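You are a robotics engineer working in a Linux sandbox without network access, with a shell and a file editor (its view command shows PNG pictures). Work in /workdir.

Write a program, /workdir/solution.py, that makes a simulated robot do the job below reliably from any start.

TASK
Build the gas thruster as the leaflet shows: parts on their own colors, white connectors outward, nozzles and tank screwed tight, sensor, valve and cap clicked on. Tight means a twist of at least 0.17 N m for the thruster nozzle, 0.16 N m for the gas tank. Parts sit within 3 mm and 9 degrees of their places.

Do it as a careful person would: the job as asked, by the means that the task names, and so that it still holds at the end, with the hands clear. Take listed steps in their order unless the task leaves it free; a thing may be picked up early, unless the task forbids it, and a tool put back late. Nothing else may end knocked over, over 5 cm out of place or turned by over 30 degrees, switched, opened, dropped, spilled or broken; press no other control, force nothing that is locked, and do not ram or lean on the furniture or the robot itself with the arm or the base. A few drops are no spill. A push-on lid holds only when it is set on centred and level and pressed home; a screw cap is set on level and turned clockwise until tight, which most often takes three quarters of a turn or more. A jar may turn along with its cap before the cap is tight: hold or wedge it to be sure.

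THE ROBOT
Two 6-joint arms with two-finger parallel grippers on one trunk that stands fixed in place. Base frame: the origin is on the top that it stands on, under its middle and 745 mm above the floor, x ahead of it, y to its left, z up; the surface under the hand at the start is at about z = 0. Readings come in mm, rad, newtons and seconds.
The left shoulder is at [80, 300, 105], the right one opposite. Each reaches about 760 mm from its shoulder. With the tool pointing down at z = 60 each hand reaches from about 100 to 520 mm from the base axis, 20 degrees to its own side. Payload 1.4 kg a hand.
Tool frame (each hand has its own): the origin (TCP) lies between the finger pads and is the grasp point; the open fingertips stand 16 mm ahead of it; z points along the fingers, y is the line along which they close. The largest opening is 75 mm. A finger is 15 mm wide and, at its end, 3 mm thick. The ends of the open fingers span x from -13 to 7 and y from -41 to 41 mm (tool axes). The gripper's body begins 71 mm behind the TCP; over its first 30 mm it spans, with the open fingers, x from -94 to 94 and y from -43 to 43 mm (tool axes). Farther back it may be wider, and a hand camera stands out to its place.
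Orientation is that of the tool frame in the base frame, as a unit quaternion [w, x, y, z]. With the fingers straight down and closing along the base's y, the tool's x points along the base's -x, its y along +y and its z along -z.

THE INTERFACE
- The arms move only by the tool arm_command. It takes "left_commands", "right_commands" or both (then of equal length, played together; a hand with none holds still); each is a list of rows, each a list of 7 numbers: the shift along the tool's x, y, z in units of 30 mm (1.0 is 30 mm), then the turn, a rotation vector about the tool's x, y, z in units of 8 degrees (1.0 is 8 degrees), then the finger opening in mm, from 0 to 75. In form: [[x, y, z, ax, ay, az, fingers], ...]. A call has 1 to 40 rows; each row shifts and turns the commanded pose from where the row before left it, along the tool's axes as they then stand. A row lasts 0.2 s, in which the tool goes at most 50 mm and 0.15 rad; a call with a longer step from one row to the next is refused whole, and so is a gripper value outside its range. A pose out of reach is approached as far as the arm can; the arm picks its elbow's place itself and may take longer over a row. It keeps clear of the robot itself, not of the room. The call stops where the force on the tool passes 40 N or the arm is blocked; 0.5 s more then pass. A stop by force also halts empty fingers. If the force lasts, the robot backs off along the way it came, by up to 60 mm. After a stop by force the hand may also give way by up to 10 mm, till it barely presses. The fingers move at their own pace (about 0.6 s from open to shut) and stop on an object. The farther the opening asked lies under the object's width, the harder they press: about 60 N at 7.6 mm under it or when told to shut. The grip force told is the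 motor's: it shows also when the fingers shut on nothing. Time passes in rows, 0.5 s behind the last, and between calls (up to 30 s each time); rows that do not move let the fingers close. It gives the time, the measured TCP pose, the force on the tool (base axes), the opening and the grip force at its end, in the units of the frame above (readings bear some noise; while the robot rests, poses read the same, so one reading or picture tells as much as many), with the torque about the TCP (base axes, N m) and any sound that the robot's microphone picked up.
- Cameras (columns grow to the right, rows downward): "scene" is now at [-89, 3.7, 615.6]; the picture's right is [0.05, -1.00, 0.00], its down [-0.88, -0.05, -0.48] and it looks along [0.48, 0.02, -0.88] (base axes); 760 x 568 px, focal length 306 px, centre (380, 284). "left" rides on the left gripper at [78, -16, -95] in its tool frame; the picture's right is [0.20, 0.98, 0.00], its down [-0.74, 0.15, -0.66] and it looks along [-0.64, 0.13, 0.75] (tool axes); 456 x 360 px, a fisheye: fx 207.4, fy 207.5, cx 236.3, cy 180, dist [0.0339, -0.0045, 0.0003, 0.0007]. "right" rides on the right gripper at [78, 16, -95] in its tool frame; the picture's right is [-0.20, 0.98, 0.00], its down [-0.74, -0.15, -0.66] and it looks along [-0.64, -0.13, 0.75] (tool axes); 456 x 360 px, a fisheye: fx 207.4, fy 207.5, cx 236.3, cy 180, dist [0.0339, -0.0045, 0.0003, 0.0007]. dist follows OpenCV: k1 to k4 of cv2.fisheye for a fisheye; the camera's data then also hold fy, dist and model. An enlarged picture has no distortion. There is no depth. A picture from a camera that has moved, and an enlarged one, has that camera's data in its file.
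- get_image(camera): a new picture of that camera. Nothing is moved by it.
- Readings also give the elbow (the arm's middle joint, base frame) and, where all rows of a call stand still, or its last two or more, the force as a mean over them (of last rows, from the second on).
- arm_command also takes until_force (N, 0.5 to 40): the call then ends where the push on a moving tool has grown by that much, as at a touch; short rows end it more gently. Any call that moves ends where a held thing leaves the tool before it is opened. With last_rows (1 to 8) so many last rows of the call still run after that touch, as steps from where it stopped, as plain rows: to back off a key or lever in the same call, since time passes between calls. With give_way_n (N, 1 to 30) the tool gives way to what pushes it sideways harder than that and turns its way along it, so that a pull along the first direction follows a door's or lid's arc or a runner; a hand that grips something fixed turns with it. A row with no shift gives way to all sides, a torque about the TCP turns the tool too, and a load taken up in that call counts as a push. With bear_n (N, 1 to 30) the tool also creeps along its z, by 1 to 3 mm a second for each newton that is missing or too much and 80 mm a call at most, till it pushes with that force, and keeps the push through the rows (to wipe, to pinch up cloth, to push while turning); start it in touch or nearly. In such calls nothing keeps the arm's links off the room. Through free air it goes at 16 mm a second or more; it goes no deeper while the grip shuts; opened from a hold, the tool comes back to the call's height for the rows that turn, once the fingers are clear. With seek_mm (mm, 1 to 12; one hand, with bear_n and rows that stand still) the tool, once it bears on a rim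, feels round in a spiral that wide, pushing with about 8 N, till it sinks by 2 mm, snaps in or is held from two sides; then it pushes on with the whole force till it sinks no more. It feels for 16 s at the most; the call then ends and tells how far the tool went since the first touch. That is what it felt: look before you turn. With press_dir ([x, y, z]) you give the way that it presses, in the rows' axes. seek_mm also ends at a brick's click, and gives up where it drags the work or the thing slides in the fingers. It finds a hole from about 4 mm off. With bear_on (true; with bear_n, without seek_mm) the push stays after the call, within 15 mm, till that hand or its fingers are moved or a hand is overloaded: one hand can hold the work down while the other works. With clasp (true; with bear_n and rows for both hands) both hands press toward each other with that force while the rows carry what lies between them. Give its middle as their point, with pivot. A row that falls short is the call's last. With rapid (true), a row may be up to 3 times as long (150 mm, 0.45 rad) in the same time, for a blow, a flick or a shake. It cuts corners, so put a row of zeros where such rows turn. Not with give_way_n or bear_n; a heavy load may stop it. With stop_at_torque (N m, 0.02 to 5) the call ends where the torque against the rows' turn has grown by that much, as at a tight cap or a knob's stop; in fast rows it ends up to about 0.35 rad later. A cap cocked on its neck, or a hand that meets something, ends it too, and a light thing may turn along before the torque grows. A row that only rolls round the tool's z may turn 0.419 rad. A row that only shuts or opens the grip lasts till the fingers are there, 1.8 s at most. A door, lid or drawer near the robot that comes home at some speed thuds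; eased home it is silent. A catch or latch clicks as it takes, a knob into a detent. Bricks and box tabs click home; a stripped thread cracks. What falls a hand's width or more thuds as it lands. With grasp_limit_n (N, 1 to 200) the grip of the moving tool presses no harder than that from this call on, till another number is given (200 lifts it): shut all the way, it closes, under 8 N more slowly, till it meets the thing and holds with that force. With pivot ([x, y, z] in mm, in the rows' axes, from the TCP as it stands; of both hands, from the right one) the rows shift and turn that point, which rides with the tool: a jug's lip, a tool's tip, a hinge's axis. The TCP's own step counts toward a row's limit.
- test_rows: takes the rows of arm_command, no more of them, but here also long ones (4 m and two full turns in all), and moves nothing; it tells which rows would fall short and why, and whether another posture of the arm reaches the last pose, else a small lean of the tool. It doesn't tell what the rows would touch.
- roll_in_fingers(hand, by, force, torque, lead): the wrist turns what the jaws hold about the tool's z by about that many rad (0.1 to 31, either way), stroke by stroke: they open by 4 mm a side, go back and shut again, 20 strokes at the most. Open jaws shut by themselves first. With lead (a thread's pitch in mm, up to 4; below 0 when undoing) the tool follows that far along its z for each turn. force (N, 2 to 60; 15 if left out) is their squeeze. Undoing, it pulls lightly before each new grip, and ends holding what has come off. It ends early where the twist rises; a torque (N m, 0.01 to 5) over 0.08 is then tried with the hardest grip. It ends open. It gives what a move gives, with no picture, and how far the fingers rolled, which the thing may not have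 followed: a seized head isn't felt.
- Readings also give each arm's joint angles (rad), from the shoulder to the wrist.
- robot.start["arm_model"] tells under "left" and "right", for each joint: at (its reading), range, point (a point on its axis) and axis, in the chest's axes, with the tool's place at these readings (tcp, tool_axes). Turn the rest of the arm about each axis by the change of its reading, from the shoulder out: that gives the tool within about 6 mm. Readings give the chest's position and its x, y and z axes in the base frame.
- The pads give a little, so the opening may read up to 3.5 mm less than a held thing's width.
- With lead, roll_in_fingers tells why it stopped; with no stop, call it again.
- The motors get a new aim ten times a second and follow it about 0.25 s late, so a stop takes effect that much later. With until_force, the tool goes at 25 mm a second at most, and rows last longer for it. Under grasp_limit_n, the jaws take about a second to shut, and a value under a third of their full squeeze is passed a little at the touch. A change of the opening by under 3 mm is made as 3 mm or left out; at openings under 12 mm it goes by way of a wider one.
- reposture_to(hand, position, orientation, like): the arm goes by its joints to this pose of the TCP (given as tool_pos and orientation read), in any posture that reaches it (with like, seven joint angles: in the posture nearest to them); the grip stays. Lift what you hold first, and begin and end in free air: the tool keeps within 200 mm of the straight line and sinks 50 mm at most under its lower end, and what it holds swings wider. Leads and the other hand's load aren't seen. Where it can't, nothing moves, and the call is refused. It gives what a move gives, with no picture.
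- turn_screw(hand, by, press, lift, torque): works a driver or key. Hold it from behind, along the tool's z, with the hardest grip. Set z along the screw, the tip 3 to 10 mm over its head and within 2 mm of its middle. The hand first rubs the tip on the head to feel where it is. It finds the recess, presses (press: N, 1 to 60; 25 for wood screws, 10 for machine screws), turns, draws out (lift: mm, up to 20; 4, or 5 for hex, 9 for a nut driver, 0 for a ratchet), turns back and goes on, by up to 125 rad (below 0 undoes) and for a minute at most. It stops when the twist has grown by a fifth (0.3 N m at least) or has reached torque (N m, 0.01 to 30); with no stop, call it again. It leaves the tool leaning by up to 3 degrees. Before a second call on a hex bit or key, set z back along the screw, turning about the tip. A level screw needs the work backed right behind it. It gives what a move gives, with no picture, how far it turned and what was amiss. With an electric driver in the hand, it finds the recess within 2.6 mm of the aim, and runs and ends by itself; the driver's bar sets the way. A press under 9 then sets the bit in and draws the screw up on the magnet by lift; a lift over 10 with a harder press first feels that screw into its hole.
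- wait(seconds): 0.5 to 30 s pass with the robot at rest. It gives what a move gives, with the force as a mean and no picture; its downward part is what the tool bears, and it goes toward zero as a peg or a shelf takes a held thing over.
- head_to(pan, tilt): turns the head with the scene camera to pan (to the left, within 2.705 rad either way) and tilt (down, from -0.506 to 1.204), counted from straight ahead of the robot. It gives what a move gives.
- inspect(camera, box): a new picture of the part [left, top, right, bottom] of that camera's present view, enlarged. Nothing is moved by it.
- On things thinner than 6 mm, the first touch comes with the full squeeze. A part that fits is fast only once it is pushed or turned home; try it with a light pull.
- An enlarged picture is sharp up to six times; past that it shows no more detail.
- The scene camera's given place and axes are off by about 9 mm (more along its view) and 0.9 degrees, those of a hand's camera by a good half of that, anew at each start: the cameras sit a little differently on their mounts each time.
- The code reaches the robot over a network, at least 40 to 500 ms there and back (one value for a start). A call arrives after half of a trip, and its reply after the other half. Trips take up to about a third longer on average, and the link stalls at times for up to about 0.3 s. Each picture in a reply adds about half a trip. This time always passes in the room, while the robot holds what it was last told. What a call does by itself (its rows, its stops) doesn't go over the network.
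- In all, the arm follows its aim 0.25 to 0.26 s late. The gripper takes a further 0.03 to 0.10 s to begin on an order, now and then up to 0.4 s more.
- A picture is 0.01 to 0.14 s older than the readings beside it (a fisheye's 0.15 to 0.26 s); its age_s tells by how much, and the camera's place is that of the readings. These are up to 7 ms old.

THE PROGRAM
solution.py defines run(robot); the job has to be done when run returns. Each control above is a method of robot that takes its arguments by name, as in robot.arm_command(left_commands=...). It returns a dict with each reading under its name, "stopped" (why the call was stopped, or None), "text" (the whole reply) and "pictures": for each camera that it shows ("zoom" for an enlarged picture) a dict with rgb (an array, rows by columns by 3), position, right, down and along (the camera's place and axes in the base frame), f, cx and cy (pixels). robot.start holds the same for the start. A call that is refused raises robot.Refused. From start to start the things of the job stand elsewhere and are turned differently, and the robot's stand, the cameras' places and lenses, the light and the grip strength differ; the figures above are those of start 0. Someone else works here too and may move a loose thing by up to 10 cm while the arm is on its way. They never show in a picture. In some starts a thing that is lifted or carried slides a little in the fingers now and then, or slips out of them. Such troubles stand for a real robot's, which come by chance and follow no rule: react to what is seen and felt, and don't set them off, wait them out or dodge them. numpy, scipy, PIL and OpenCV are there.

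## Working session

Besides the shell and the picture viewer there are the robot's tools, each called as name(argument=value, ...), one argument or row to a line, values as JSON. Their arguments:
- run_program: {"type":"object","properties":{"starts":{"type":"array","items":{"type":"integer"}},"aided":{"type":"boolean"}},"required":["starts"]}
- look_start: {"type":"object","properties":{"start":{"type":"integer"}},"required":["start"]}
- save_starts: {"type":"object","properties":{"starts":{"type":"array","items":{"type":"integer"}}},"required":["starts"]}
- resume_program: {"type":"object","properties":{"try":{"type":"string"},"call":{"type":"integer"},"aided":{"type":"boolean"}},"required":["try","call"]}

Start 0 reads:
time_s: 0.0
left_tool_pos: [396.8, 297.1, 110.5]
left_orientation: [-0.013, 0.0, 1.0, -0.001]
left_wrist_force: [-0.2, 0.0, 0.0]
left_wrist_torque: [-0.02, -0.01, 0.01]
left_finger_gap: 75.0
left_grasp_force: 0.1
left_joint angles: [0.007, 0.45, 0.0, 1.333, 1.384, 1.569, 0.007]
left_elbow: [195.0, 299.0, 343.0]
right_tool_pos: [397.4, -296.9, 118.9]
right_orientation: [-0.018, 0.0, 1.0, 0.002]
right_wrist_force: [0.7, 0.3, 0.7]
right_wrist_torque: [-0.02, 0.01, -0.02]
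right_finger_gap: 75.0
right_grasp_force: 0.0
right_joint angles: [0.007, 0.464, 0.0, 1.283, 1.429, 1.566, 0.007]
right_elbow: [198.1, -299.0, 341.1]
chest position: [0.0, 0.2, 105.2]
chest axes: [[1.0, 0.0, 0.0], [0.0, 1.0, 0.0], [0.0, 0.0, 1.0]]
head pan, tilt: [0.052, 1.072]
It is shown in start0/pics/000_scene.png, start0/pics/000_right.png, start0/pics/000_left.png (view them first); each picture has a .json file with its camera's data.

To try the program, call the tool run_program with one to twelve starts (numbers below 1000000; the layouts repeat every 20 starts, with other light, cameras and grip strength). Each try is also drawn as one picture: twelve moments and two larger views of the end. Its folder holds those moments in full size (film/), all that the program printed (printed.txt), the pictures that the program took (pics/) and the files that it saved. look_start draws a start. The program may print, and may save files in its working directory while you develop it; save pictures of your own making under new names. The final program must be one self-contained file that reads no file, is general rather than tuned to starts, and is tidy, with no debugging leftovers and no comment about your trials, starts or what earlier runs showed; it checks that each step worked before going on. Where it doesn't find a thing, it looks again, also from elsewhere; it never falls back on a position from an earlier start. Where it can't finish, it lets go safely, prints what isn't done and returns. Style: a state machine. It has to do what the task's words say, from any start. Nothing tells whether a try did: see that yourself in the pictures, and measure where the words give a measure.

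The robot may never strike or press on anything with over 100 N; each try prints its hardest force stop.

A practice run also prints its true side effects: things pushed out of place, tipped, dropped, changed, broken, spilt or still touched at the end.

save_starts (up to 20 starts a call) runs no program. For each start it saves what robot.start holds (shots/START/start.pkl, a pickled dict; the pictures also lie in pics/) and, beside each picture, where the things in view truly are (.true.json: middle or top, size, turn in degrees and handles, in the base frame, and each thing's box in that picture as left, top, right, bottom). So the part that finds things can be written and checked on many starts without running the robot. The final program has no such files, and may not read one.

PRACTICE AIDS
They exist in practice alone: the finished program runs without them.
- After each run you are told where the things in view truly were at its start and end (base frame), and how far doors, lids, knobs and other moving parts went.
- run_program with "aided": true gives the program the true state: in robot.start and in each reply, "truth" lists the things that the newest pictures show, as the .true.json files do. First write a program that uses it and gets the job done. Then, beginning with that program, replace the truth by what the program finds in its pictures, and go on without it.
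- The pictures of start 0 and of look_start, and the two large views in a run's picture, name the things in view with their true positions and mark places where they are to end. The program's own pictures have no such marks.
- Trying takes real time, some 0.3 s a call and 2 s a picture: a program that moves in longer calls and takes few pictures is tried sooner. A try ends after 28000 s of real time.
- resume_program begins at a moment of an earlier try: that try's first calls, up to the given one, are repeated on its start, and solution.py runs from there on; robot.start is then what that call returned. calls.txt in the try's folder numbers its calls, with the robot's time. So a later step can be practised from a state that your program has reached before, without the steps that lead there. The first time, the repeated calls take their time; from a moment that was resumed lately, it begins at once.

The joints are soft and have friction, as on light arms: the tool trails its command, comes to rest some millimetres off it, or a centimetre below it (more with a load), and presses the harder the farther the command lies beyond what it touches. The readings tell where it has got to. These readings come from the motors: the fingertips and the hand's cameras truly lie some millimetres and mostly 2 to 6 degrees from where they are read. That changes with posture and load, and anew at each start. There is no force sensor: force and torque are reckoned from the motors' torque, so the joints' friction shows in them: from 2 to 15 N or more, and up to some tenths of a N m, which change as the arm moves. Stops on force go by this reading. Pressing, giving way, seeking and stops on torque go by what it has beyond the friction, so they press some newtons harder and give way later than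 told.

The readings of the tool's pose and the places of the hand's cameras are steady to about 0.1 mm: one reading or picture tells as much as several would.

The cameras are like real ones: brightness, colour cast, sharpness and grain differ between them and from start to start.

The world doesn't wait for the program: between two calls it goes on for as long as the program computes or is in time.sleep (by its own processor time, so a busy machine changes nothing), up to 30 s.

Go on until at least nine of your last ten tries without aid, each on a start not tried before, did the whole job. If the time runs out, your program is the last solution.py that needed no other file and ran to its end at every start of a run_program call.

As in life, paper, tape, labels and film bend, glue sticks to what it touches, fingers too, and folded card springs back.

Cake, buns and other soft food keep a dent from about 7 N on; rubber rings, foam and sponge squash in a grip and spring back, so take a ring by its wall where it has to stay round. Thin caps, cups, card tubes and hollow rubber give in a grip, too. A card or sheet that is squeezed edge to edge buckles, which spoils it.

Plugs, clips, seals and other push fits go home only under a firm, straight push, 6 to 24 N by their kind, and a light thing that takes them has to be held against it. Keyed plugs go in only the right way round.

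```bash
cd /workdir; ls -laR . | head -50; cat start0/pics/*.json; nproc; free -g; python3 -c "import cv2, scipy, numpy; print(cv2.__version__, scipy.__version__, numpy.__version__)"; python3 --version; pip list 2>/dev/null
```

```text
.:
total 16
drwxr-xr-x  4 agent agent 4096 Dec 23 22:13 .
drwxr-xr-x 22 root  root  4096 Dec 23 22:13 ..
drwxr-xr-x  2 agent agent 4096 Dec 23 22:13 pics
drwxr-xr-x  3 agent agent 4096 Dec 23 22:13 start0

./pics:
total 8
drwxr-xr-x 2 agent agent 4096 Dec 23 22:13 .
drwxr-xr-x 4 agent agent 4096 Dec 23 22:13 ..

./start0:
total 12
drwxr-xr-x 3 agent agent 4096 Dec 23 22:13 .
drwxr-xr-x 4 agent agent 4096 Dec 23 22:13 ..
drwxr-xr-x 2 agent agent 4096 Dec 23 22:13 pics

./start0/pics:
total 1172
drwxr-xr-x 2 agent agent   4096 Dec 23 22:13 .
drwxr-xr-x 3 agent agent   4096 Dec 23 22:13 ..
-rw-r--r-- 1 agent agent    270 Jan  1  1970 000_left.json
-rw-r--r-- 1 agent agent 244065 Jan  1  1970 000_left.png
-rw-r--r-- 1 agent agent    274 Jan  1  1970 000_right.json
-rw-r--r-- 1 agent agent 252591 Jan  1  1970 000_right.png
-rw-r--r-- 1 agent agent    192 Jan  1  1970 000_scene.json
-rw-r--r-- 1 agent agent 679351 Jan  1  1970 000_scene.png
{"position": [321.4, 281.3, 206.3], "right": [-0.205, 0.9788, 0.0043], "down": [0.7556, 0.1555, 0.6363], "along": [0.6221, 0.1337, -0.7714], "f": 207.4, "cx": 236.3, "cy": 180.0, "fy": 207.5, "dist": [0.0339, -0.0045, 0.0003, 0.0007], "model": "fisheye", "age_s": 0.215}{"position": [322.0, -281.1, 216.8], "right": [0.2016, 0.9795, -0.0028], "down": [0.7616, -0.1549, 0.6293], "along": [0.6159, -0.1289, -0.7772], "f": 207.4, "cx": 236.3, "cy": 180.0, "fy": 207.5, "dist": [0.0339, -0.0045, 0.0003, 0.0007], "model": "fisheye", "age_s": 0.202}{"position": [-89.0, 3.7, 615.6], "right": [0.0515, -0.9987, 0.0], "down":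 [-0.8772, -0.0452, -0.478], "along": [0.4774, 0.0246, -0.8783], "f": 305.8, "cx": 380.0, "cy": 284.0, "age_s": 0.114}2
               total        used        free      shared  buff/cache   available
Mem:               3           0           3           0           0           3
Swap:              0           0           0
4.12.0 1.16.1 2.3.5
Python 3.13.15
```

View /workdir/start0/pics/000_scene.png

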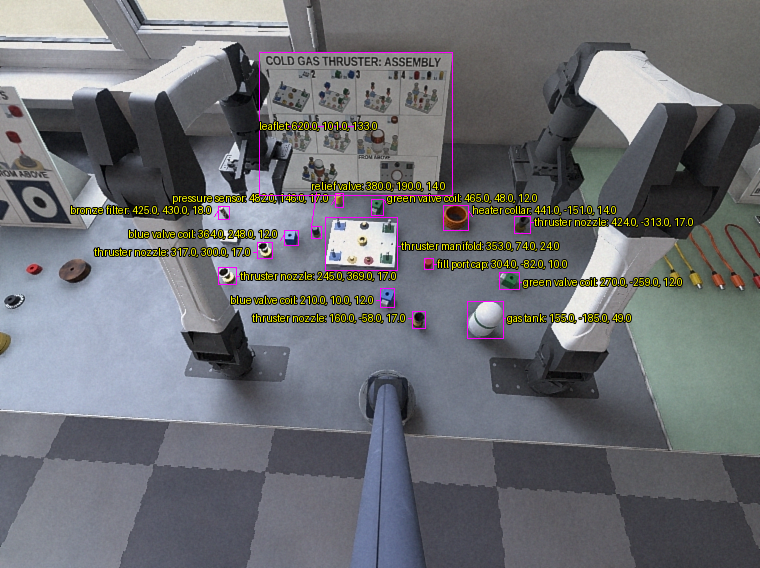

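View /workdir/start0/pics/000_right.png

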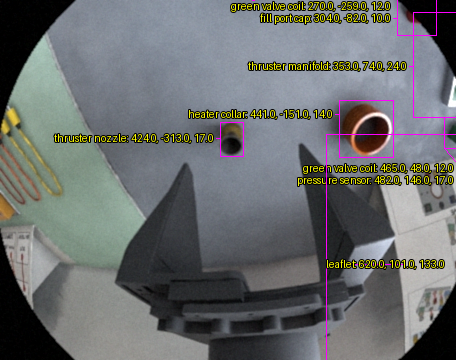

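View /workdir/start0/pics/000_left.png

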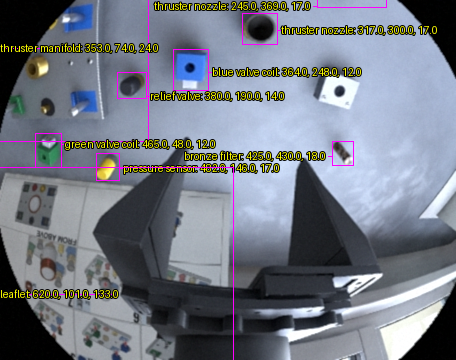

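save_starts(
  starts=[0,1,2,3,4,5,6,7,8,9,10,11,12,13,14,15,16,17,18,19],
)

```text
shots/0: start.pkl, pics/000_scene.true.json, pics/000_right.true.json, pics/000_left.true.json
shots/1: start.pkl, pics/000_scene.true.json, pics/000_right.true.json, pics/000_left.true.json
shots/2: start.pkl, pics/000_scene.true.json, pics/000_right.true.json, pics/000_left.true.json
shots/3: start.pkl, pics/000_scene.true.json, pics/000_right.true.json, pics/000_left.true.json
shots/4: start.pkl, pics/000_scene.true.json, pics/000_right.true.json, pics/000_left.true.json
shots/5: start.pkl, pics/000_scene.true.json, pics/000_right.true.json, pics/000_left.true.json
shots/6: start.pkl, pics/000_scene.true.json, pics/000_right.true.json, pics/000_left.true.json
shots/7: start.pkl, pics/000_scene.true.json, pics/000_right.true.json, pics/000_left.true.json
shots/8: start.pkl, pics/000_scene.true.json, pics/000_right.true.json, pics/000_left.true.json
shots/9: start.pkl, pics/000_scene.true.json, pics/000_right.true.json, pics/000_left.true.json
shots/10: start.pkl, pics/000_scene.true.json, pics/000_right.true.json, pics/000_left.true.json
shots/11: start.pkl, pics/000_scene.true.json, pics/000_right.true.json, pics/000_left.true.json
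shots/12: start.pkl, pics/000_scene.true.json, pics/000_right.true.json, pics/000_left.true.json
shots/13: start.pkl, pics/000_scene.true.json, pics/000_right.true.json, pics/000_left.true.json
shots/14: start.pkl, pics/000_scene.true.json, pics/000_right.true.json, pics/000_left.true.json
shots/15: start.pkl, pics/000_scene.true.json, pics/000_right.true.json, pics/000_left.true.json
shots/16: start.pkl, pics/000_scene.true.json, pics/000_right.true.json, pics/000_left.true.json
shots/17: start.pkl, pics/000_scene.true.json, pics/000_right.true.json, pics/000_left.true.json
shots/18: start.pkl, pics/000_scene.true.json, pics/000_right.true.json, pics/000_left.true.json
shots/19: start.pkl, pics/000_scene.true.json, pics/000_right.true.json, pics/000_left.true.json
```

```bash
cd /workdir; ls -R shots | head -40; cat shots/0/pics/*scene*.true.json | python3 -m json.tool | head -300
```

```text
shots:
0
1
10
11
12
13
14
15
16
17
18
19
2
3
4
5
6
7
8
9

shots/0:
pics
start.pkl

shots/0/pics:
000_left.json
000_left.png
000_left.true.json
000_right.json
000_right.png
000_right.true.json
000_scene.json
000_scene.png
000_scene.true.json

shots/1:
pics
start.pkl
{
    "time_s": 0.0,
    "things": [
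        {
            "name": "thruster manifold",
            "centre": [
                353.0,
                74.0,
                24.0
            ],
            "size": [
                160.0,
                130.0,
                47.0
            ],
            "yaw": -91.0,
            "tilt": 0,
            "foot_top_z": [
                0.0,
                47.0
            ],
            "box": [
                325,
                217,
                397,
                270
            ]
        },
        {
            "name": "blue valve coil",
            "centre": [
                364.0,
                248.0,
                12.0
            ],
            "size": [
                33.0,
                24.0,
                24.0
            ],
            "yaw": 1.0,
            "tilt": 0,
            "foot_top_z": [
                0.0,
                24.0
            ],
            "box": [
                284,
                230,
                298,
                245
            ]
        },
        {
            "name": "blue valve coil",
            "centre": [
                210.0,
                10.0,
                12.0
            ],
            "size": [
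                33.0,
                24.0,
                24.0
            ],
            "yaw": 163.0,
            "tilt": 0,
            "foot_top_z": [
                0.0,
                24.0
            ],
            "box": [
                380,
                288,
                394,
                307
            ]
        },
        {
            "name": "green valve coil",
            "centre": [
                465.0,
                48.0,
                12.0
            ],
            "size": [
                33.0,
                24.0,
                24.0
            ],
            "yaw": 161.0,
            "tilt": 0,
            "foot_top_z": [
                0.0,
                24.0
            ],
            "box": [
                371,
                199,
                383,
                215
            ]
        },
        {
            "name": "green valve coil",
            "centre": [
                270.0,
                -259.0,
                12.0
            ],
            "size": [
                33.0,
                24.0,
                24.0
            ],
            "yaw": 58.0,
            "tilt": 0,
            "foot_top_z": [
                0.0,
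                24.0
            ],
            "box": [
                499,
                272,
                519,
                289
            ]
        },
        {
            "name": "bronze filter",
            "centre": [
                425.0,
                430.0,
                18.0
            ],
            "size": [
                12.0,
                12.0,
                36.0
            ],
            "yaw": -13.0,
            "tilt": 0,
            "foot_top_z": [
                0.0,
                36.0
            ],
            "box": [
                218,
                206,
                229,
                219
            ]
        },
        {
            "name": "heater collar",
            "centre": [
                441.0,
                -151.0,
                14.0
            ],
            "size": [
                56.0,
                56.0,
                28.0
            ],
            "yaw": -121.0,
            "tilt": 0,
            "foot_top_z": [
                0.0,
                28.0
            ],
            "box": [
                443,
                205,
                468,
                230
            ]
        },
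        {
            "name": "thruster nozzle",
            "centre": [
                317.0,
                300.0,
                17.0
            ],
            "size": [
                24.0,
                24.0,
                34.0
            ],
            "yaw": -169.0,
            "tilt": 0,
            "foot_top_z": [
                0.0,
                34.0
            ],
            "box": [
                257,
                242,
                272,
                258
            ]
        },
        {
            "name": "thruster nozzle",
            "centre": [
                245.0,
                369.0,
                17.0
            ],
            "size": [
                24.0,
                24.0,
                34.0
            ],
            "yaw": 15.0,
            "tilt": 0,
            "foot_top_z": [
                0.0,
                34.0
            ],
            "box": [
                218,
                267,
                236,
                284
            ]
        },
        {
            "name": "thruster nozzle",
            "centre": [
                160.0,
                -58.0,
                17.0
            ],
            "size": [
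                24.0,
                24.0,
                34.0
            ],
            "yaw": -139.0,
            "tilt": 0,
            "foot_top_z": [
                0.0,
                34.0
            ],
            "box": [
                412,
                311,
                425,
                328
            ]
        },
        {
            "name": "thruster nozzle",
            "centre": [
                424.0,
                -313.0,
                17.0
            ],
            "size": [
                24.0,
                24.0,
                34.0
            ],
            "yaw": -108.0,
            "tilt": 0,
            "foot_top_z": [
                0.0,
                34.0
            ],
            "box": [
                514,
                216,
                530,
                233
            ]
        },
        {
            "name": "gas tank",
            "centre": [
                155.0,
                -185.0,
                49.0
            ],
            "size": [
                56.0,
                56.0,
                98.0
            ],
            "yaw": 10.0,
            "tilt": 0,
            "foot_top_z": [
                0.0,
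                98.0
            ],
            "box": [
                467,
                301,
                503,
```

```bash
cd /workdir; python3 - <<'E'
import json,pickle
for s in range(20):
    d=json.load(open(f'shots/{s}/pics/000_scene.true.json'))
    print('---',s,[k for k in d if k!='things'])
    for t in d['things']:
        print('  ',t['name'],t['centre'],t['size'],t['yaw'],{k:v for k,v in t.items() if k not in('name','centre','size','yaw','tilt','foot_top_z','box')} or '') if s<3 or t['name'] in('thruster manifold','leaflet','gas tank') else None
    print(len(d['things']))
p=pickle.load(open('shots/0/start.pkl','rb'))
for k,v in p.items():
    if k!='pictures': print(k,v)
print({k:(list(v.keys())) for k,v in p['pictures'].items()})
E
cat > solution.py <<'E'
from PIL import Image
def run(robot):
    r=robot.head_to(pan=0.14,tilt=0.6)
    print(r.keys()); print(r['text'])
    r=robot.get_image(camera='scene')
    print(r['text'])
    import numpy as np
    p=r['pictures']['scene']
    def proj(X):
        d=np.array(X)-np.array(p['position']); z=d@p['along']
        return p['cx']+p['f']*(d@p['right'])/z, p['cy']+p['f']*(d@p['down'])/z
    u,v=proj([620,101,133])
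    print(u,v)
    r=robot.inspect(camera='scene',box=[int(u-100),int(v-80),int(u+100),int(v+80)])
    print(r['text'])
    for du in (-90,-30,30):
        for dv in (-60,-10):
            r=robot.inspect(camera='scene',box=[int(u+du-5),int(v+dv),int(u+du+75),int(v+dv+65)])
    r=robot.head_to(pan=0.1,tilt=1.0)
    r=robot.get_image(camera='scene')
    p=r['pictures']['scene']
    u,v=proj([353,74,24])
    r=robot.inspect(camera='scene',box=[int(u-60),int(v-45),int(u+60),int(v+45)])
    print(r['text'],r['pictures']['zoom']['rgb'].shape,{k:v for k,v in r['pictures']['zoom'].items() if k!='rgb'})
E
```

```text
--- 0 ['time_s']
   thruster manifold [353.0, 74.0, 24.0] [160.0, 130.0, 47.0] -91.0 
   blue valve coil [364.0, 248.0, 12.0] [33.0, 24.0, 24.0] 1.0 
   blue valve coil [210.0, 10.0, 12.0] [33.0, 24.0, 24.0] 163.0 
   green valve coil [465.0, 48.0, 12.0] [33.0, 24.0, 24.0] 161.0 
   green valve coil [270.0, -259.0, 12.0] [33.0, 24.0, 24.0] 58.0 
   bronze filter [425.0, 430.0, 18.0] [12.0, 12.0, 36.0] -13.0 
   heater collar [441.0, -151.0, 14.0] [56.0, 56.0, 28.0] -121.0 
   thruster nozzle [317.0, 300.0, 17.0] [24.0, 24.0, 34.0] -169.0 
   thruster nozzle [245.0, 369.0, 17.0] [24.0, 24.0, 34.0] 15.0 
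   thruster nozzle [160.0, -58.0, 17.0] [24.0, 24.0, 34.0] -139.0 
   thruster nozzle [424.0, -313.0, 17.0] [24.0, 24.0, 34.0] -108.0 
   gas tank [155.0, -185.0, 49.0] [56.0, 56.0, 98.0] 10.0 
   pressure sensor [482.0, 146.0, 17.0] [18.0, 18.0, 33.0] 150.0 
   relief valve [380.0, 190.0, 14.0] [18.0, 18.0, 28.0] -137.0 
   fill port cap [304.0, -82.0, 10.0] [18.0, 18.0, 19.0] -146.0 
   leaflet [620.0, 101.0, 133.0] [420.0, 193.0, 265.0] -89.0 
16
--- 1 ['time_s']
   thruster manifold [408.0, -250.0, 24.0] [160.0, 130.0, 47.0] 53.0 
   blue valve coil [226.0, -301.0, 12.0] [33.0, 24.0, 24.0] 32.0 
   blue valve coil [165.0, -114.0, 12.0] [33.0, 24.0, 24.0] -48.0 
   green valve coil [365.0, -418.0, 12.0] [33.0, 24.0, 24.0] 110.0 
   green valve coil [415.0, -397.0, 12.0] [33.0, 24.0, 24.0] -87.0 
   bronze filter [173.0, -161.0, 18.0] [12.0, 12.0, 36.0] -131.0 
   heater collar [253.0, -496.0, 14.0] [56.0, 56.0, 28.0] -111.0 
   thruster nozzle [455.0, -31.0, 17.0] [24.0, 24.0, 34.0] 33.0 
   thruster nozzle [314.0, 18.0, 17.0] [24.0, 24.0, 34.0] -171.0 
   thruster nozzle [215.0, -402.0, 17.0] [24.0, 24.0, 34.0] 90.0 
   thruster nozzle [270.0, -185.0, 17.0] [24.0, 24.0, 34.0] 149.0 
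   gas tank [395.0, -633.0, 49.0] [56.0, 56.0, 98.0] -7.0 
   pressure sensor [267.0, 188.0, 17.0] [18.0, 18.0, 33.0] 135.0 
   relief valve [254.0, -118.0, 14.0] [18.0, 18.0, 28.0] 168.0 
   fill port cap [290.0, -427.0, 10.0] [18.0, 18.0, 19.0] -132.0 
   scorched rotor [245.0, 430.0, 8.0] [56.0, 56.0, 16.0] -90.0 
16
--- 2 ['time_s']
   thruster manifold [204.0, 79.0, 24.0] [160.0, 130.0, 47.0] -66.0 
   blue valve coil [323.0, 559.0, 12.0] [33.0, 24.0, 24.0] -114.0 
   blue valve coil [414.0, 204.0, 12.0] [33.0, 24.0, 24.0] -179.0 
   green valve coil [233.0, 278.0, 12.0] [33.0, 24.0, 24.0] 72.0 
   green valve coil [451.0, 275.0, 12.0] [33.0, 24.0, 24.0] -115.0 
   bronze filter [188.0, 290.0, 18.0] [12.0, 12.0, 36.0] 141.0 
   heater collar [258.0, -155.0, 14.0] [56.0, 56.0, 28.0] -143.0 
   thruster nozzle [380.0, 585.0, 17.0] [24.0, 24.0, 34.0] -153.0 
   thruster nozzle [412.0, 407.0, 17.0] [24.0, 24.0, 34.0] 130.0 
   thruster nozzle [337.0, 113.0, 17.0] [24.0, 24.0, 34.0] -19.0 
   thruster nozzle [352.0, 222.0, 17.0] [24.0, 24.0, 34.0] -8.0 
   gas tank [499.0, -139.0, 49.0] [56.0, 56.0, 98.0] -149.0 
   pressure sensor [339.0, 359.0, 17.0] [18.0, 18.0, 33.0] 7.0 
   relief valve [405.0, 106.0, 14.0] [18.0, 18.0, 28.0] 107.0 
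   fill port cap [415.0, 49.0, 10.0] [18.0, 18.0, 19.0] 128.0 
   leaflet [629.0, 170.0, 133.0] [420.0, 193.0, 265.0] -90.0 
16
--- 3 ['time_s']
   thruster manifold [278.0, -404.0, 24.0] [160.0, 130.0, 47.0] 163.0 
   gas tank [438.0, -489.0, 49.0] [56.0, 56.0, 98.0] 16.0 
   leaflet [464.0, 580.0, 133.0] [420.0, 193.0, 265.0] -90.0 
16
--- 4 ['time_s']
   thruster manifold [280.0, -336.0, 24.0] [160.0, 130.0, 47.0] -38.0 
   gas tank [420.0, -166.0, 49.0] [56.0, 56.0, 98.0] 74.0 
   leaflet [610.0, -10.0, 133.0] [420.0, 193.0, 265.0] -44.0 
16
--- 5 ['time_s']
   thruster manifold [216.0, -169.0, 24.0] [160.0, 130.0, 47.0] 126.0 
   gas tank [346.0, -383.0, 49.0] [56.0, 56.0, 98.0] -41.0 
   leaflet [549.0, 61.0, 133.0] [420.0, 193.0, 265.0] -45.0 
16
--- 6 ['time_s']
   thruster manifold [178.0, 125.0, 24.0] [160.0, 130.0, 47.0] 47.0 
   gas tank [464.0, -213.0, 49.0] [56.0, 56.0, 98.0] 180.0 
   leaflet [579.0, 103.0, 133.0] [420.0, 193.0, 265.0] -89.0 
16
--- 7 ['time_s']
   thruster manifold [400.0, 210.0, 24.0] [160.0, 130.0, 47.0] 9.0 
   gas tank [454.0, 24.0, 49.0] [56.0, 56.0, 98.0] -134.0 
   leaflet [629.0, 170.0, 133.0] [420.0, 193.0, 265.0] -90.0 
16
--- 8 ['time_s']
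   thruster manifold [302.0, -285.0, 24.0] [160.0, 130.0, 47.0] 126.0 
   gas tank [564.0, -427.0, 49.0] [56.0, 56.0, 98.0] -1.0 
   leaflet [602.0, -6.0, 133.0] [420.0, 193.0, 265.0] -46.0 
16
--- 9 ['time_s']
   thruster manifold [386.0, -145.0, 24.0] [160.0, 130.0, 47.0] -42.0 
   gas tank [721.0, -239.0, 49.0] [56.0, 56.0, 98.0] 153.0 
   leaflet [549.0, 58.0, 133.0] [420.0, 193.0, 265.0] -46.0 
16
--- 10 ['time_s']
   thruster manifold [228.0, 195.0, 24.0] [160.0, 130.0, 47.0] 169.0 
   gas tank [117.0, 23.0, 49.0] [56.0, 56.0, 98.0] 25.0 
   leaflet [458.0, -77.0, 133.0] [420.0, 193.0, 265.0] -134.0 
16
--- 11 ['time_s']
   thruster manifold [332.0, -96.0, 24.0] [160.0, 130.0, 47.0] -49.0 
   gas tank [658.0, -260.0, 49.0] [56.0, 56.0, 98.0] 107.0 
   leaflet [549.0, 59.0, 133.0] [420.0, 193.0, 265.0] -45.0 
16
--- 12 ['time_s']
   thruster manifold [330.0, 107.0, 24.0] [160.0, 130.0, 47.0] -179.0 
   gas tank [278.0, -233.0, 49.0] [56.0, 56.0, 98.0] -133.0 
   leaflet [547.0, 98.0, 133.0] [420.0, 193.0, 265.0] -86.0 
16
--- 13 ['time_s']
   thruster manifold [481.0, -216.0, 24.0] [160.0, 130.0, 47.0] 24.0 
   gas tank [614.0, -548.0, 49.0] [56.0, 56.0, 98.0] -116.0 
   leaflet [563.0, 26.0, 133.0] [420.0, 193.0, 265.0] -43.0 
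16
--- 14 ['time_s']
   thruster manifold [344.0, -141.0, 24.0] [160.0, 130.0, 47.0] -43.0 
   gas tank [604.0, -350.0, 49.0] [56.0, 56.0, 98.0] -120.0 
   leaflet [551.0, 40.0, 133.0] [420.0, 193.0, 265.0] -49.0 
16
--- 15 ['time_s']
   thruster manifold [297.0, -315.0, 24.0] [160.0, 130.0, 47.0] 4.0 
   gas tank [466.0, -246.0, 49.0] [56.0, 56.0, 98.0] 154.0 
   leaflet [578.0, 32.0, 133.0] [420.0, 193.0, 265.0] -45.0 
16
--- 16 ['time_s']
   thruster manifold [384.0, -116.0, 24.0] [160.0, 130.0, 47.0] -123.0 
   gas tank [519.0, -307.0, 49.0] [56.0, 56.0, 98.0] 149.0 
   leaflet [607.0, -1.0, 133.0] [420.0, 193.0, 265.0] -45.0 
15
--- 17 ['time_s']
   thruster manifold [435.0, -131.0, 24.0] [160.0, 130.0, 47.0] -99.0 
   gas tank [296.0, -361.0, 49.0] [56.0, 56.0, 98.0] -12.0 
   leaflet [607.0, -1.0, 133.0] [420.0, 193.0, 265.0] -45.0 
16
--- 18 ['time_s']
   thruster manifold [495.0, -248.0, 24.0] [160.0, 130.0, 47.0] -136.0 
   gas tank [730.0, -325.0, 49.0] [56.0, 56.0, 98.0] -113.0 
   leaflet [607.0, -1.0, 133.0] [420.0, 193.0, 265.0] -45.0 
16
--- 19 ['time_s']
   thruster manifold [432.0, -321.0, 24.0] [160.0, 130.0, 47.0] 37.0 
   gas tank [412.0, -111.0, 49.0] [56.0, 56.0, 98.0] -110.0 
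   leaflet [595.0, 5.0, 133.0] [420.0, 193.0, 265.0] -45.0 
15
stopped None
text time_s: 0.0
left_tool_pos: [396.8, 297.1, 110.5]
left_orientation: [-0.013, 0.0, 1.0, -0.001]
left_wrist_force: [-0.2, 0.0, 0.0]
left_wrist_torque: [-0.02, -0.01, 0.01]
left_finger_gap: 75.0
left_grasp_force: 0.1
left_joint angles: [0.007, 0.45, 0.0, 1.333, 1.384, 1.569, 0.007]
left_elbow: [195.0, 299.0, 343.0]
right_tool_pos: [397.4, -296.9, 118.9]
right_orientation: [-0.018, 0.0, 1.0, 0.002]
right_wrist_force: [0.7, 0.3, 0.7]
right_wrist_torque: [-0.02, 0.01, -0.02]
right_finger_gap: 75.0
right_grasp_force: 0.0
right_joint angles: [0.007, 0.464, 0.0, 1.283, 1.429, 1.566, 0.007]
right_elbow: [198.1, -299.0, 341.1]
chest position: [0.0, 0.2, 105.2]
chest axes: [[1.0, 0.0, 0.0], [0.0, 1.0, 0.0], [0.0, 0.0, 1.0]]
head pan, tilt: [0.052, 1.072]
time_s 0.0
left_tool_pos [396.8, 297.1, 110.5]
left_orientation [-0.013, 0.0, 1.0, -0.001]
left_wrist_force [-0.2, 0.0, 0.0]
left_wrist_torque [-0.02, -0.01, 0.01]
left_finger_gap 75.0
left_grasp_force 0.1
left_joint angles [0.007, 0.45, 0.0, 1.333, 1.384, 1.569, 0.007]
left_elbow [195.0, 299.0, 343.0]
right_tool_pos [397.4, -296.9, 118.9]
right_orientation [-0.018, 0.0, 1.0, 0.002]
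right_wrist_force [0.7, 0.3, 0.7]
right_wrist_torque [-0.02, 0.01, -0.02]
right_finger_gap 75.0
right_grasp_force 0.0
right_joint angles [0.007, 0.464, 0.0, 1.283, 1.429, 1.566, 0.007]
right_elbow [198.1, -299.0, 341.1]
chest position [0.0, 0.2, 105.2]
chest axes [[1.0, 0.0, 0.0], [0.0, 1.0, 0.0], [0.0, 0.0, 1.0]]
head pan, tilt [0.052, 1.072]
arm_model {'left': {'at': [0.00698, 0.45012, 0.0, 1.33413, 1.38335, 1.56923, 0.0075], 'range': [[-2.58309, 3.01942], [-1.53589, 2.05949], [0.0, 0.0], [0.03491, 3.05433], [-1.53589, 1.53589], [0.03491, 3.10669], [-2.05949, 2.05949]], 'point': [[60.0, 300.0, -40.9], [80.0, 299.8, 0.0], [80.0, 299.8, 0.0], [194.9, 299.0, 237.7], [447.0, 297.3, 244.5], [484.6, 297.0, 169.5], [444.2, 297.3, 135.2]], 'axis': [[0.0, 0.0, -1.0], [0.007, 1.0, 0.0], [0.0, 0.0, 0.0], [0.007, 1.0, 0.0], [0.007, 1.0, 0.0], [0.9996, -0.007, -0.0259], [0.0259, 0.0014, 0.9997]], 'slides': [False, False, False, False, False, False, False], 'tcp': [396.8, 297.1, 5.4], 'tool_axes': [[-0.9997, -0.0005, 0.0259], [-0.0005, 1.0, -0.0014], [-0.0259, -0.0014, -0.9997]]}, 'right': {'at': [0.00628, 0.46391, 0.0, 1.28212, 1.4303, 1.56643, 0.00628], 'range': [[-2.58309, 3.01942], [-1.53589, 2.05949], [0.0, 0.0], [0.03491, 3.05433], [-1.53589, 1.53589], [0.03491, 3.10669], [-2.05949, 2.05949]], 'point': [[60.0, -300.0, -40.9], [80.0, -299.8, 0.0], [80.0, -299.8, 0.0], [198.1, -299.1, 236.1], [449.8, -297.5, 252.5], [486.7, -297.3, 177.2], [446.0, -297.4, 143.3]], 'axis': [[0.0, 0.0, 1.0], [-0.0063, 1.0, 0.0], [0.0, 0.0, 0.0], [-0.0063, 1.0, 0.0], [-0.0063, 1.0, 0.0], [-0.9994, -0.0063, 0.0347], [-0.0347, 0.0042, -0.9994]], 'slides': [False, False, False, False, False, False, False], 'tcp': [397.5, -296.9, 13.9], 'tool_axes': [[-0.9994, 0.0, 0.0347], [0.0001, 1.0, 0.0042], [-0.0347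, 0.0042, -0.9994]]}}
{'scene': ['position', 'right', 'down', 'along', 'f', 'cx', 'cy', 'age_s', 'rgb'], 'right': ['position', 'right', 'down', 'along', 'f', 'cx', 'cy', 'fy', 'dist', 'model', 'age_s', 'rgb'], 'left': ['position', 'right', 'down', 'along', 'f', 'cx', 'cy', 'fy', 'dist', 'model', 'age_s', 'rgb']}
```

run_program(
  starts=[0],
  aided=true,
)

```text
start 0: the program ran to its end; ended at 4 s after 12 calls; force stops 0; side effects: none; picture: runs/002_start0/film.png
truly, at the start (base frame, mm): thruster manifold middle [353.0, 74.0, 24.0], turned -91.0 degrees; blue valve coil middle [364.0, 248.0, 12.0], turned 1.0 degrees; blue valve coil middle [210.0, 10.0, 12.0], turned 163.0 degrees; green valve coil middle [465.0, 48.0, 12.0], turned 161.0 degrees; green valve coil middle [270.0, -259.0, 12.0], turned 58.0 degrees; bronze filter middle [425.0, 430.0, 18.0], turned -13.0 degrees; heater collar middle [441.0, -151.0, 14.0], turned -121.0 degrees; thruster nozzle middle [317.0, 300.0, 17.0], turned -169.0 degrees; thruster nozzle middle [245.0, 369.0, 17.0], turned 15.0 degrees; thruster nozzle middle [160.0, -58.0, 17.0], turned -139.0 degrees; thruster nozzle middle [424.0, -313.0, 17.0], turned -108.0 degrees; gas tank middle [155.0, -185.0, 49.0], turned 10.0 degrees; pressure sensor middle [482.0, 146.0, 17.0], turned 150.0 degrees; relief valve middle [380.0, 190.0, 14.0], turned -137.0 degrees; fill port cap middle [304.0, -82.0, 10.0], turned -146.0 degrees; leaflet middle [620.0, 101.0, 133.0], turned -89.0 degrees
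truly, at the end (base frame, mm): thruster manifold middle [353.0, 74.0, 24.0], turned -91.0 degrees; blue valve coil middle [364.0, 248.0, 12.0], turned 1.0 degrees; blue valve coil middle [210.0, 10.0, 12.0], turned 163.0 degrees; green valve coil middle [465.0, 48.0, 12.0], turned 161.0 degrees; green valve coil middle [270.0, -259.0, 12.0], turned 58.0 degrees; bronze filter middle [425.0, 430.0, 18.0], turned -13.0 degrees; heater collar middle [441.0, -151.0, 14.0], turned -121.0 degrees; thruster nozzle middle [317.0, 300.0, 17.0], turned -169.0 degrees; thruster nozzle middle [245.0, 369.0, 17.0], turned 15.0 degrees; thruster nozzle middle [160.0, -58.0, 17.0], turned -139.0 degrees; thruster nozzle middle [424.0, -313.0, 17.0], turned -108.0 degrees; gas tank middle [155.0, -185.0, 49.0], turned 10.0 degrees; pressure sensor middle [482.0, 146.0, 17.0], turned 150.0 degrees; relief valve middle [380.0, 190.0, 14.0], turned -137.0 degrees; fill port cap middle [304.0, -82.0, 10.0], turned -146.0 degrees; leaflet middle [620.0, 101.0, 133.0], turned -89.0 degrees
dict_keys(['stopped', 'text', 'time_s', 'left_tool_pos', 'left_orientation', 'left_wrist_force', 'left_wrist_torque', 'left_finger_gap', 'left_grasp_force', 'left_joint angles', 'left_elbow', 'right_tool_pos', 'right_orientation', 'right_wrist_force', 'right_wrist_torque', 'right_finger_gap', 'right_grasp_force', 'right_joint angles', 'right_elbow', 'chest position', 'chest axes', 'head pan, tilt', 'truth', 'pictures'])
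time_s: 1.4
left_tool_pos: [396.8, 296.9, 110.5]
left_orientation: [-0.013, 0.0, 1.0, -0.001]
left_wrist_force: [0.8, 0.0, -0.2]
left_wrist_torque: [0.03, -0.01, 0.01]
left_finger_gap: 75.0
left_grasp_force: 0.0
left_joint angles: [0.007, 0.45, 0.0, 1.333, 1.384, 1.569, 0.007]
left_elbow: [195.0, 299.0, 343.0]
right_tool_pos: [397.4, -296.7, 118.8]
right_orientation: [-0.018, 0.0, 1.0, 0.002]
right_wrist_force: [0.2, 0.3, -0.3]
right_wrist_torque: [0.01, 0.01, -0.01]
right_finger_gap: 75.0
right_grasp_force: 0.0
right_joint angles: [0.007, 0.464, 0.0, 1.283, 1.429, 1.566, 0.007]
right_elbow: [198.1, -299.0, 341.1]
chest position: [0.0, 0.2, 105.2]
chest axes: [[1.0, 0.0, 0.0], [0.0, 1.0, 0.0], [0.0, 0.0, 1.0]]
head pan, tilt: [0.141, 0.6]
taken
383.29917465703545 299.47092929957734
3.55 times; it has an f, cx and cy of its own
6.31 times; it has an f, cx and cy of its own (568, 760, 3) {'position': array([-83.7,   7.7, 621.1]), 'right': array([ 0.1004, -0.9949,  0.    ]), 'down': array([-0.8365, -0.0844, -0.5415]), 'along': array([ 0.5387,  0.0544, -0.8407]), 'f': 1929.9, 'cx': 443.1, 'cy': 410.2, 'age_s': 0.113}
```

```bash
cd /workdir; ls -R runs | head -60; cat runs/002_start0/calls.txt
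```

```text
runs:
002_start0

runs/002_start0:
calls.txt
film
film.png
pics
printed.txt
solution.py

runs/002_start0/film:
00_0s.png
01_0s.png
02_1s.png
03_1s.png
04_1s.png
05_1s.png
06_4s.png
07_4s.png
08_4s.png
09_4s.png
10_4s.png
11_4s.png

runs/002_start0/pics:
000_left.json
000_left.png
000_right.json
000_right.png
000_scene.json
000_scene.png
002_scene.json
002_scene.png
003_zoom.json
003_zoom.png
004_zoom.json
004_zoom.png
005_zoom.json
005_zoom.png
006_zoom.json
006_zoom.png
007_zoom.json
007_zoom.png
008_zoom.json
008_zoom.png
009_zoom.json
009_zoom.png
011_scene.json
011_scene.png
012_zoom.json
012_zoom.png
1 1.4 s head_to
2 1.5 s get_image
3 1.6 s inspect
4 1.7 s inspect
5 1.9 s inspect
6 2.0 s inspect
7 2.1 s inspect
8 2.2 s inspect
9 2.4 s inspect
10 3.8 s head_to
11 3.9 s get_image
12 4.0 s inspect
```

View /workdir/runs/002_start0/pics/003_zoom.png

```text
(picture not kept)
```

View /workdir/runs/002_start0/pics/012_zoom.png

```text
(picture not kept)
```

View /workdir/runs/002_start0/film.png

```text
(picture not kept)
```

```bash
cd /workdir; python3 - <<'E'
from PIL import Image
ims=[Image.open(f'runs/002_start0/pics/00{i}_zoom.png') for i in range(4,10)]
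print([i.size for i in ims])
W=Image.new('RGB',(ims[0].width*3,ims[0].height*2))
for k,im in enumerate(ims):
    W.paste(im,((k//2)*ims[0].width,(k%2)*ims[0].height))
W.save('pics/leaf.png')
W=Image.new('RGB',(760*2,568*2))
for s0 in (0,4,8,12,16):
    for k in range(4):
        W.paste(Image.open(f'shots/{s0+k}/pics/000_scene.png'),((k%2)*760,(k//2)*568))
    W.save(f'pics/lay{s0}.png')
E
```

```text
[(760, 568), (760, 568), (760, 568), (760, 568), (760, 568), (760, 568)]
```

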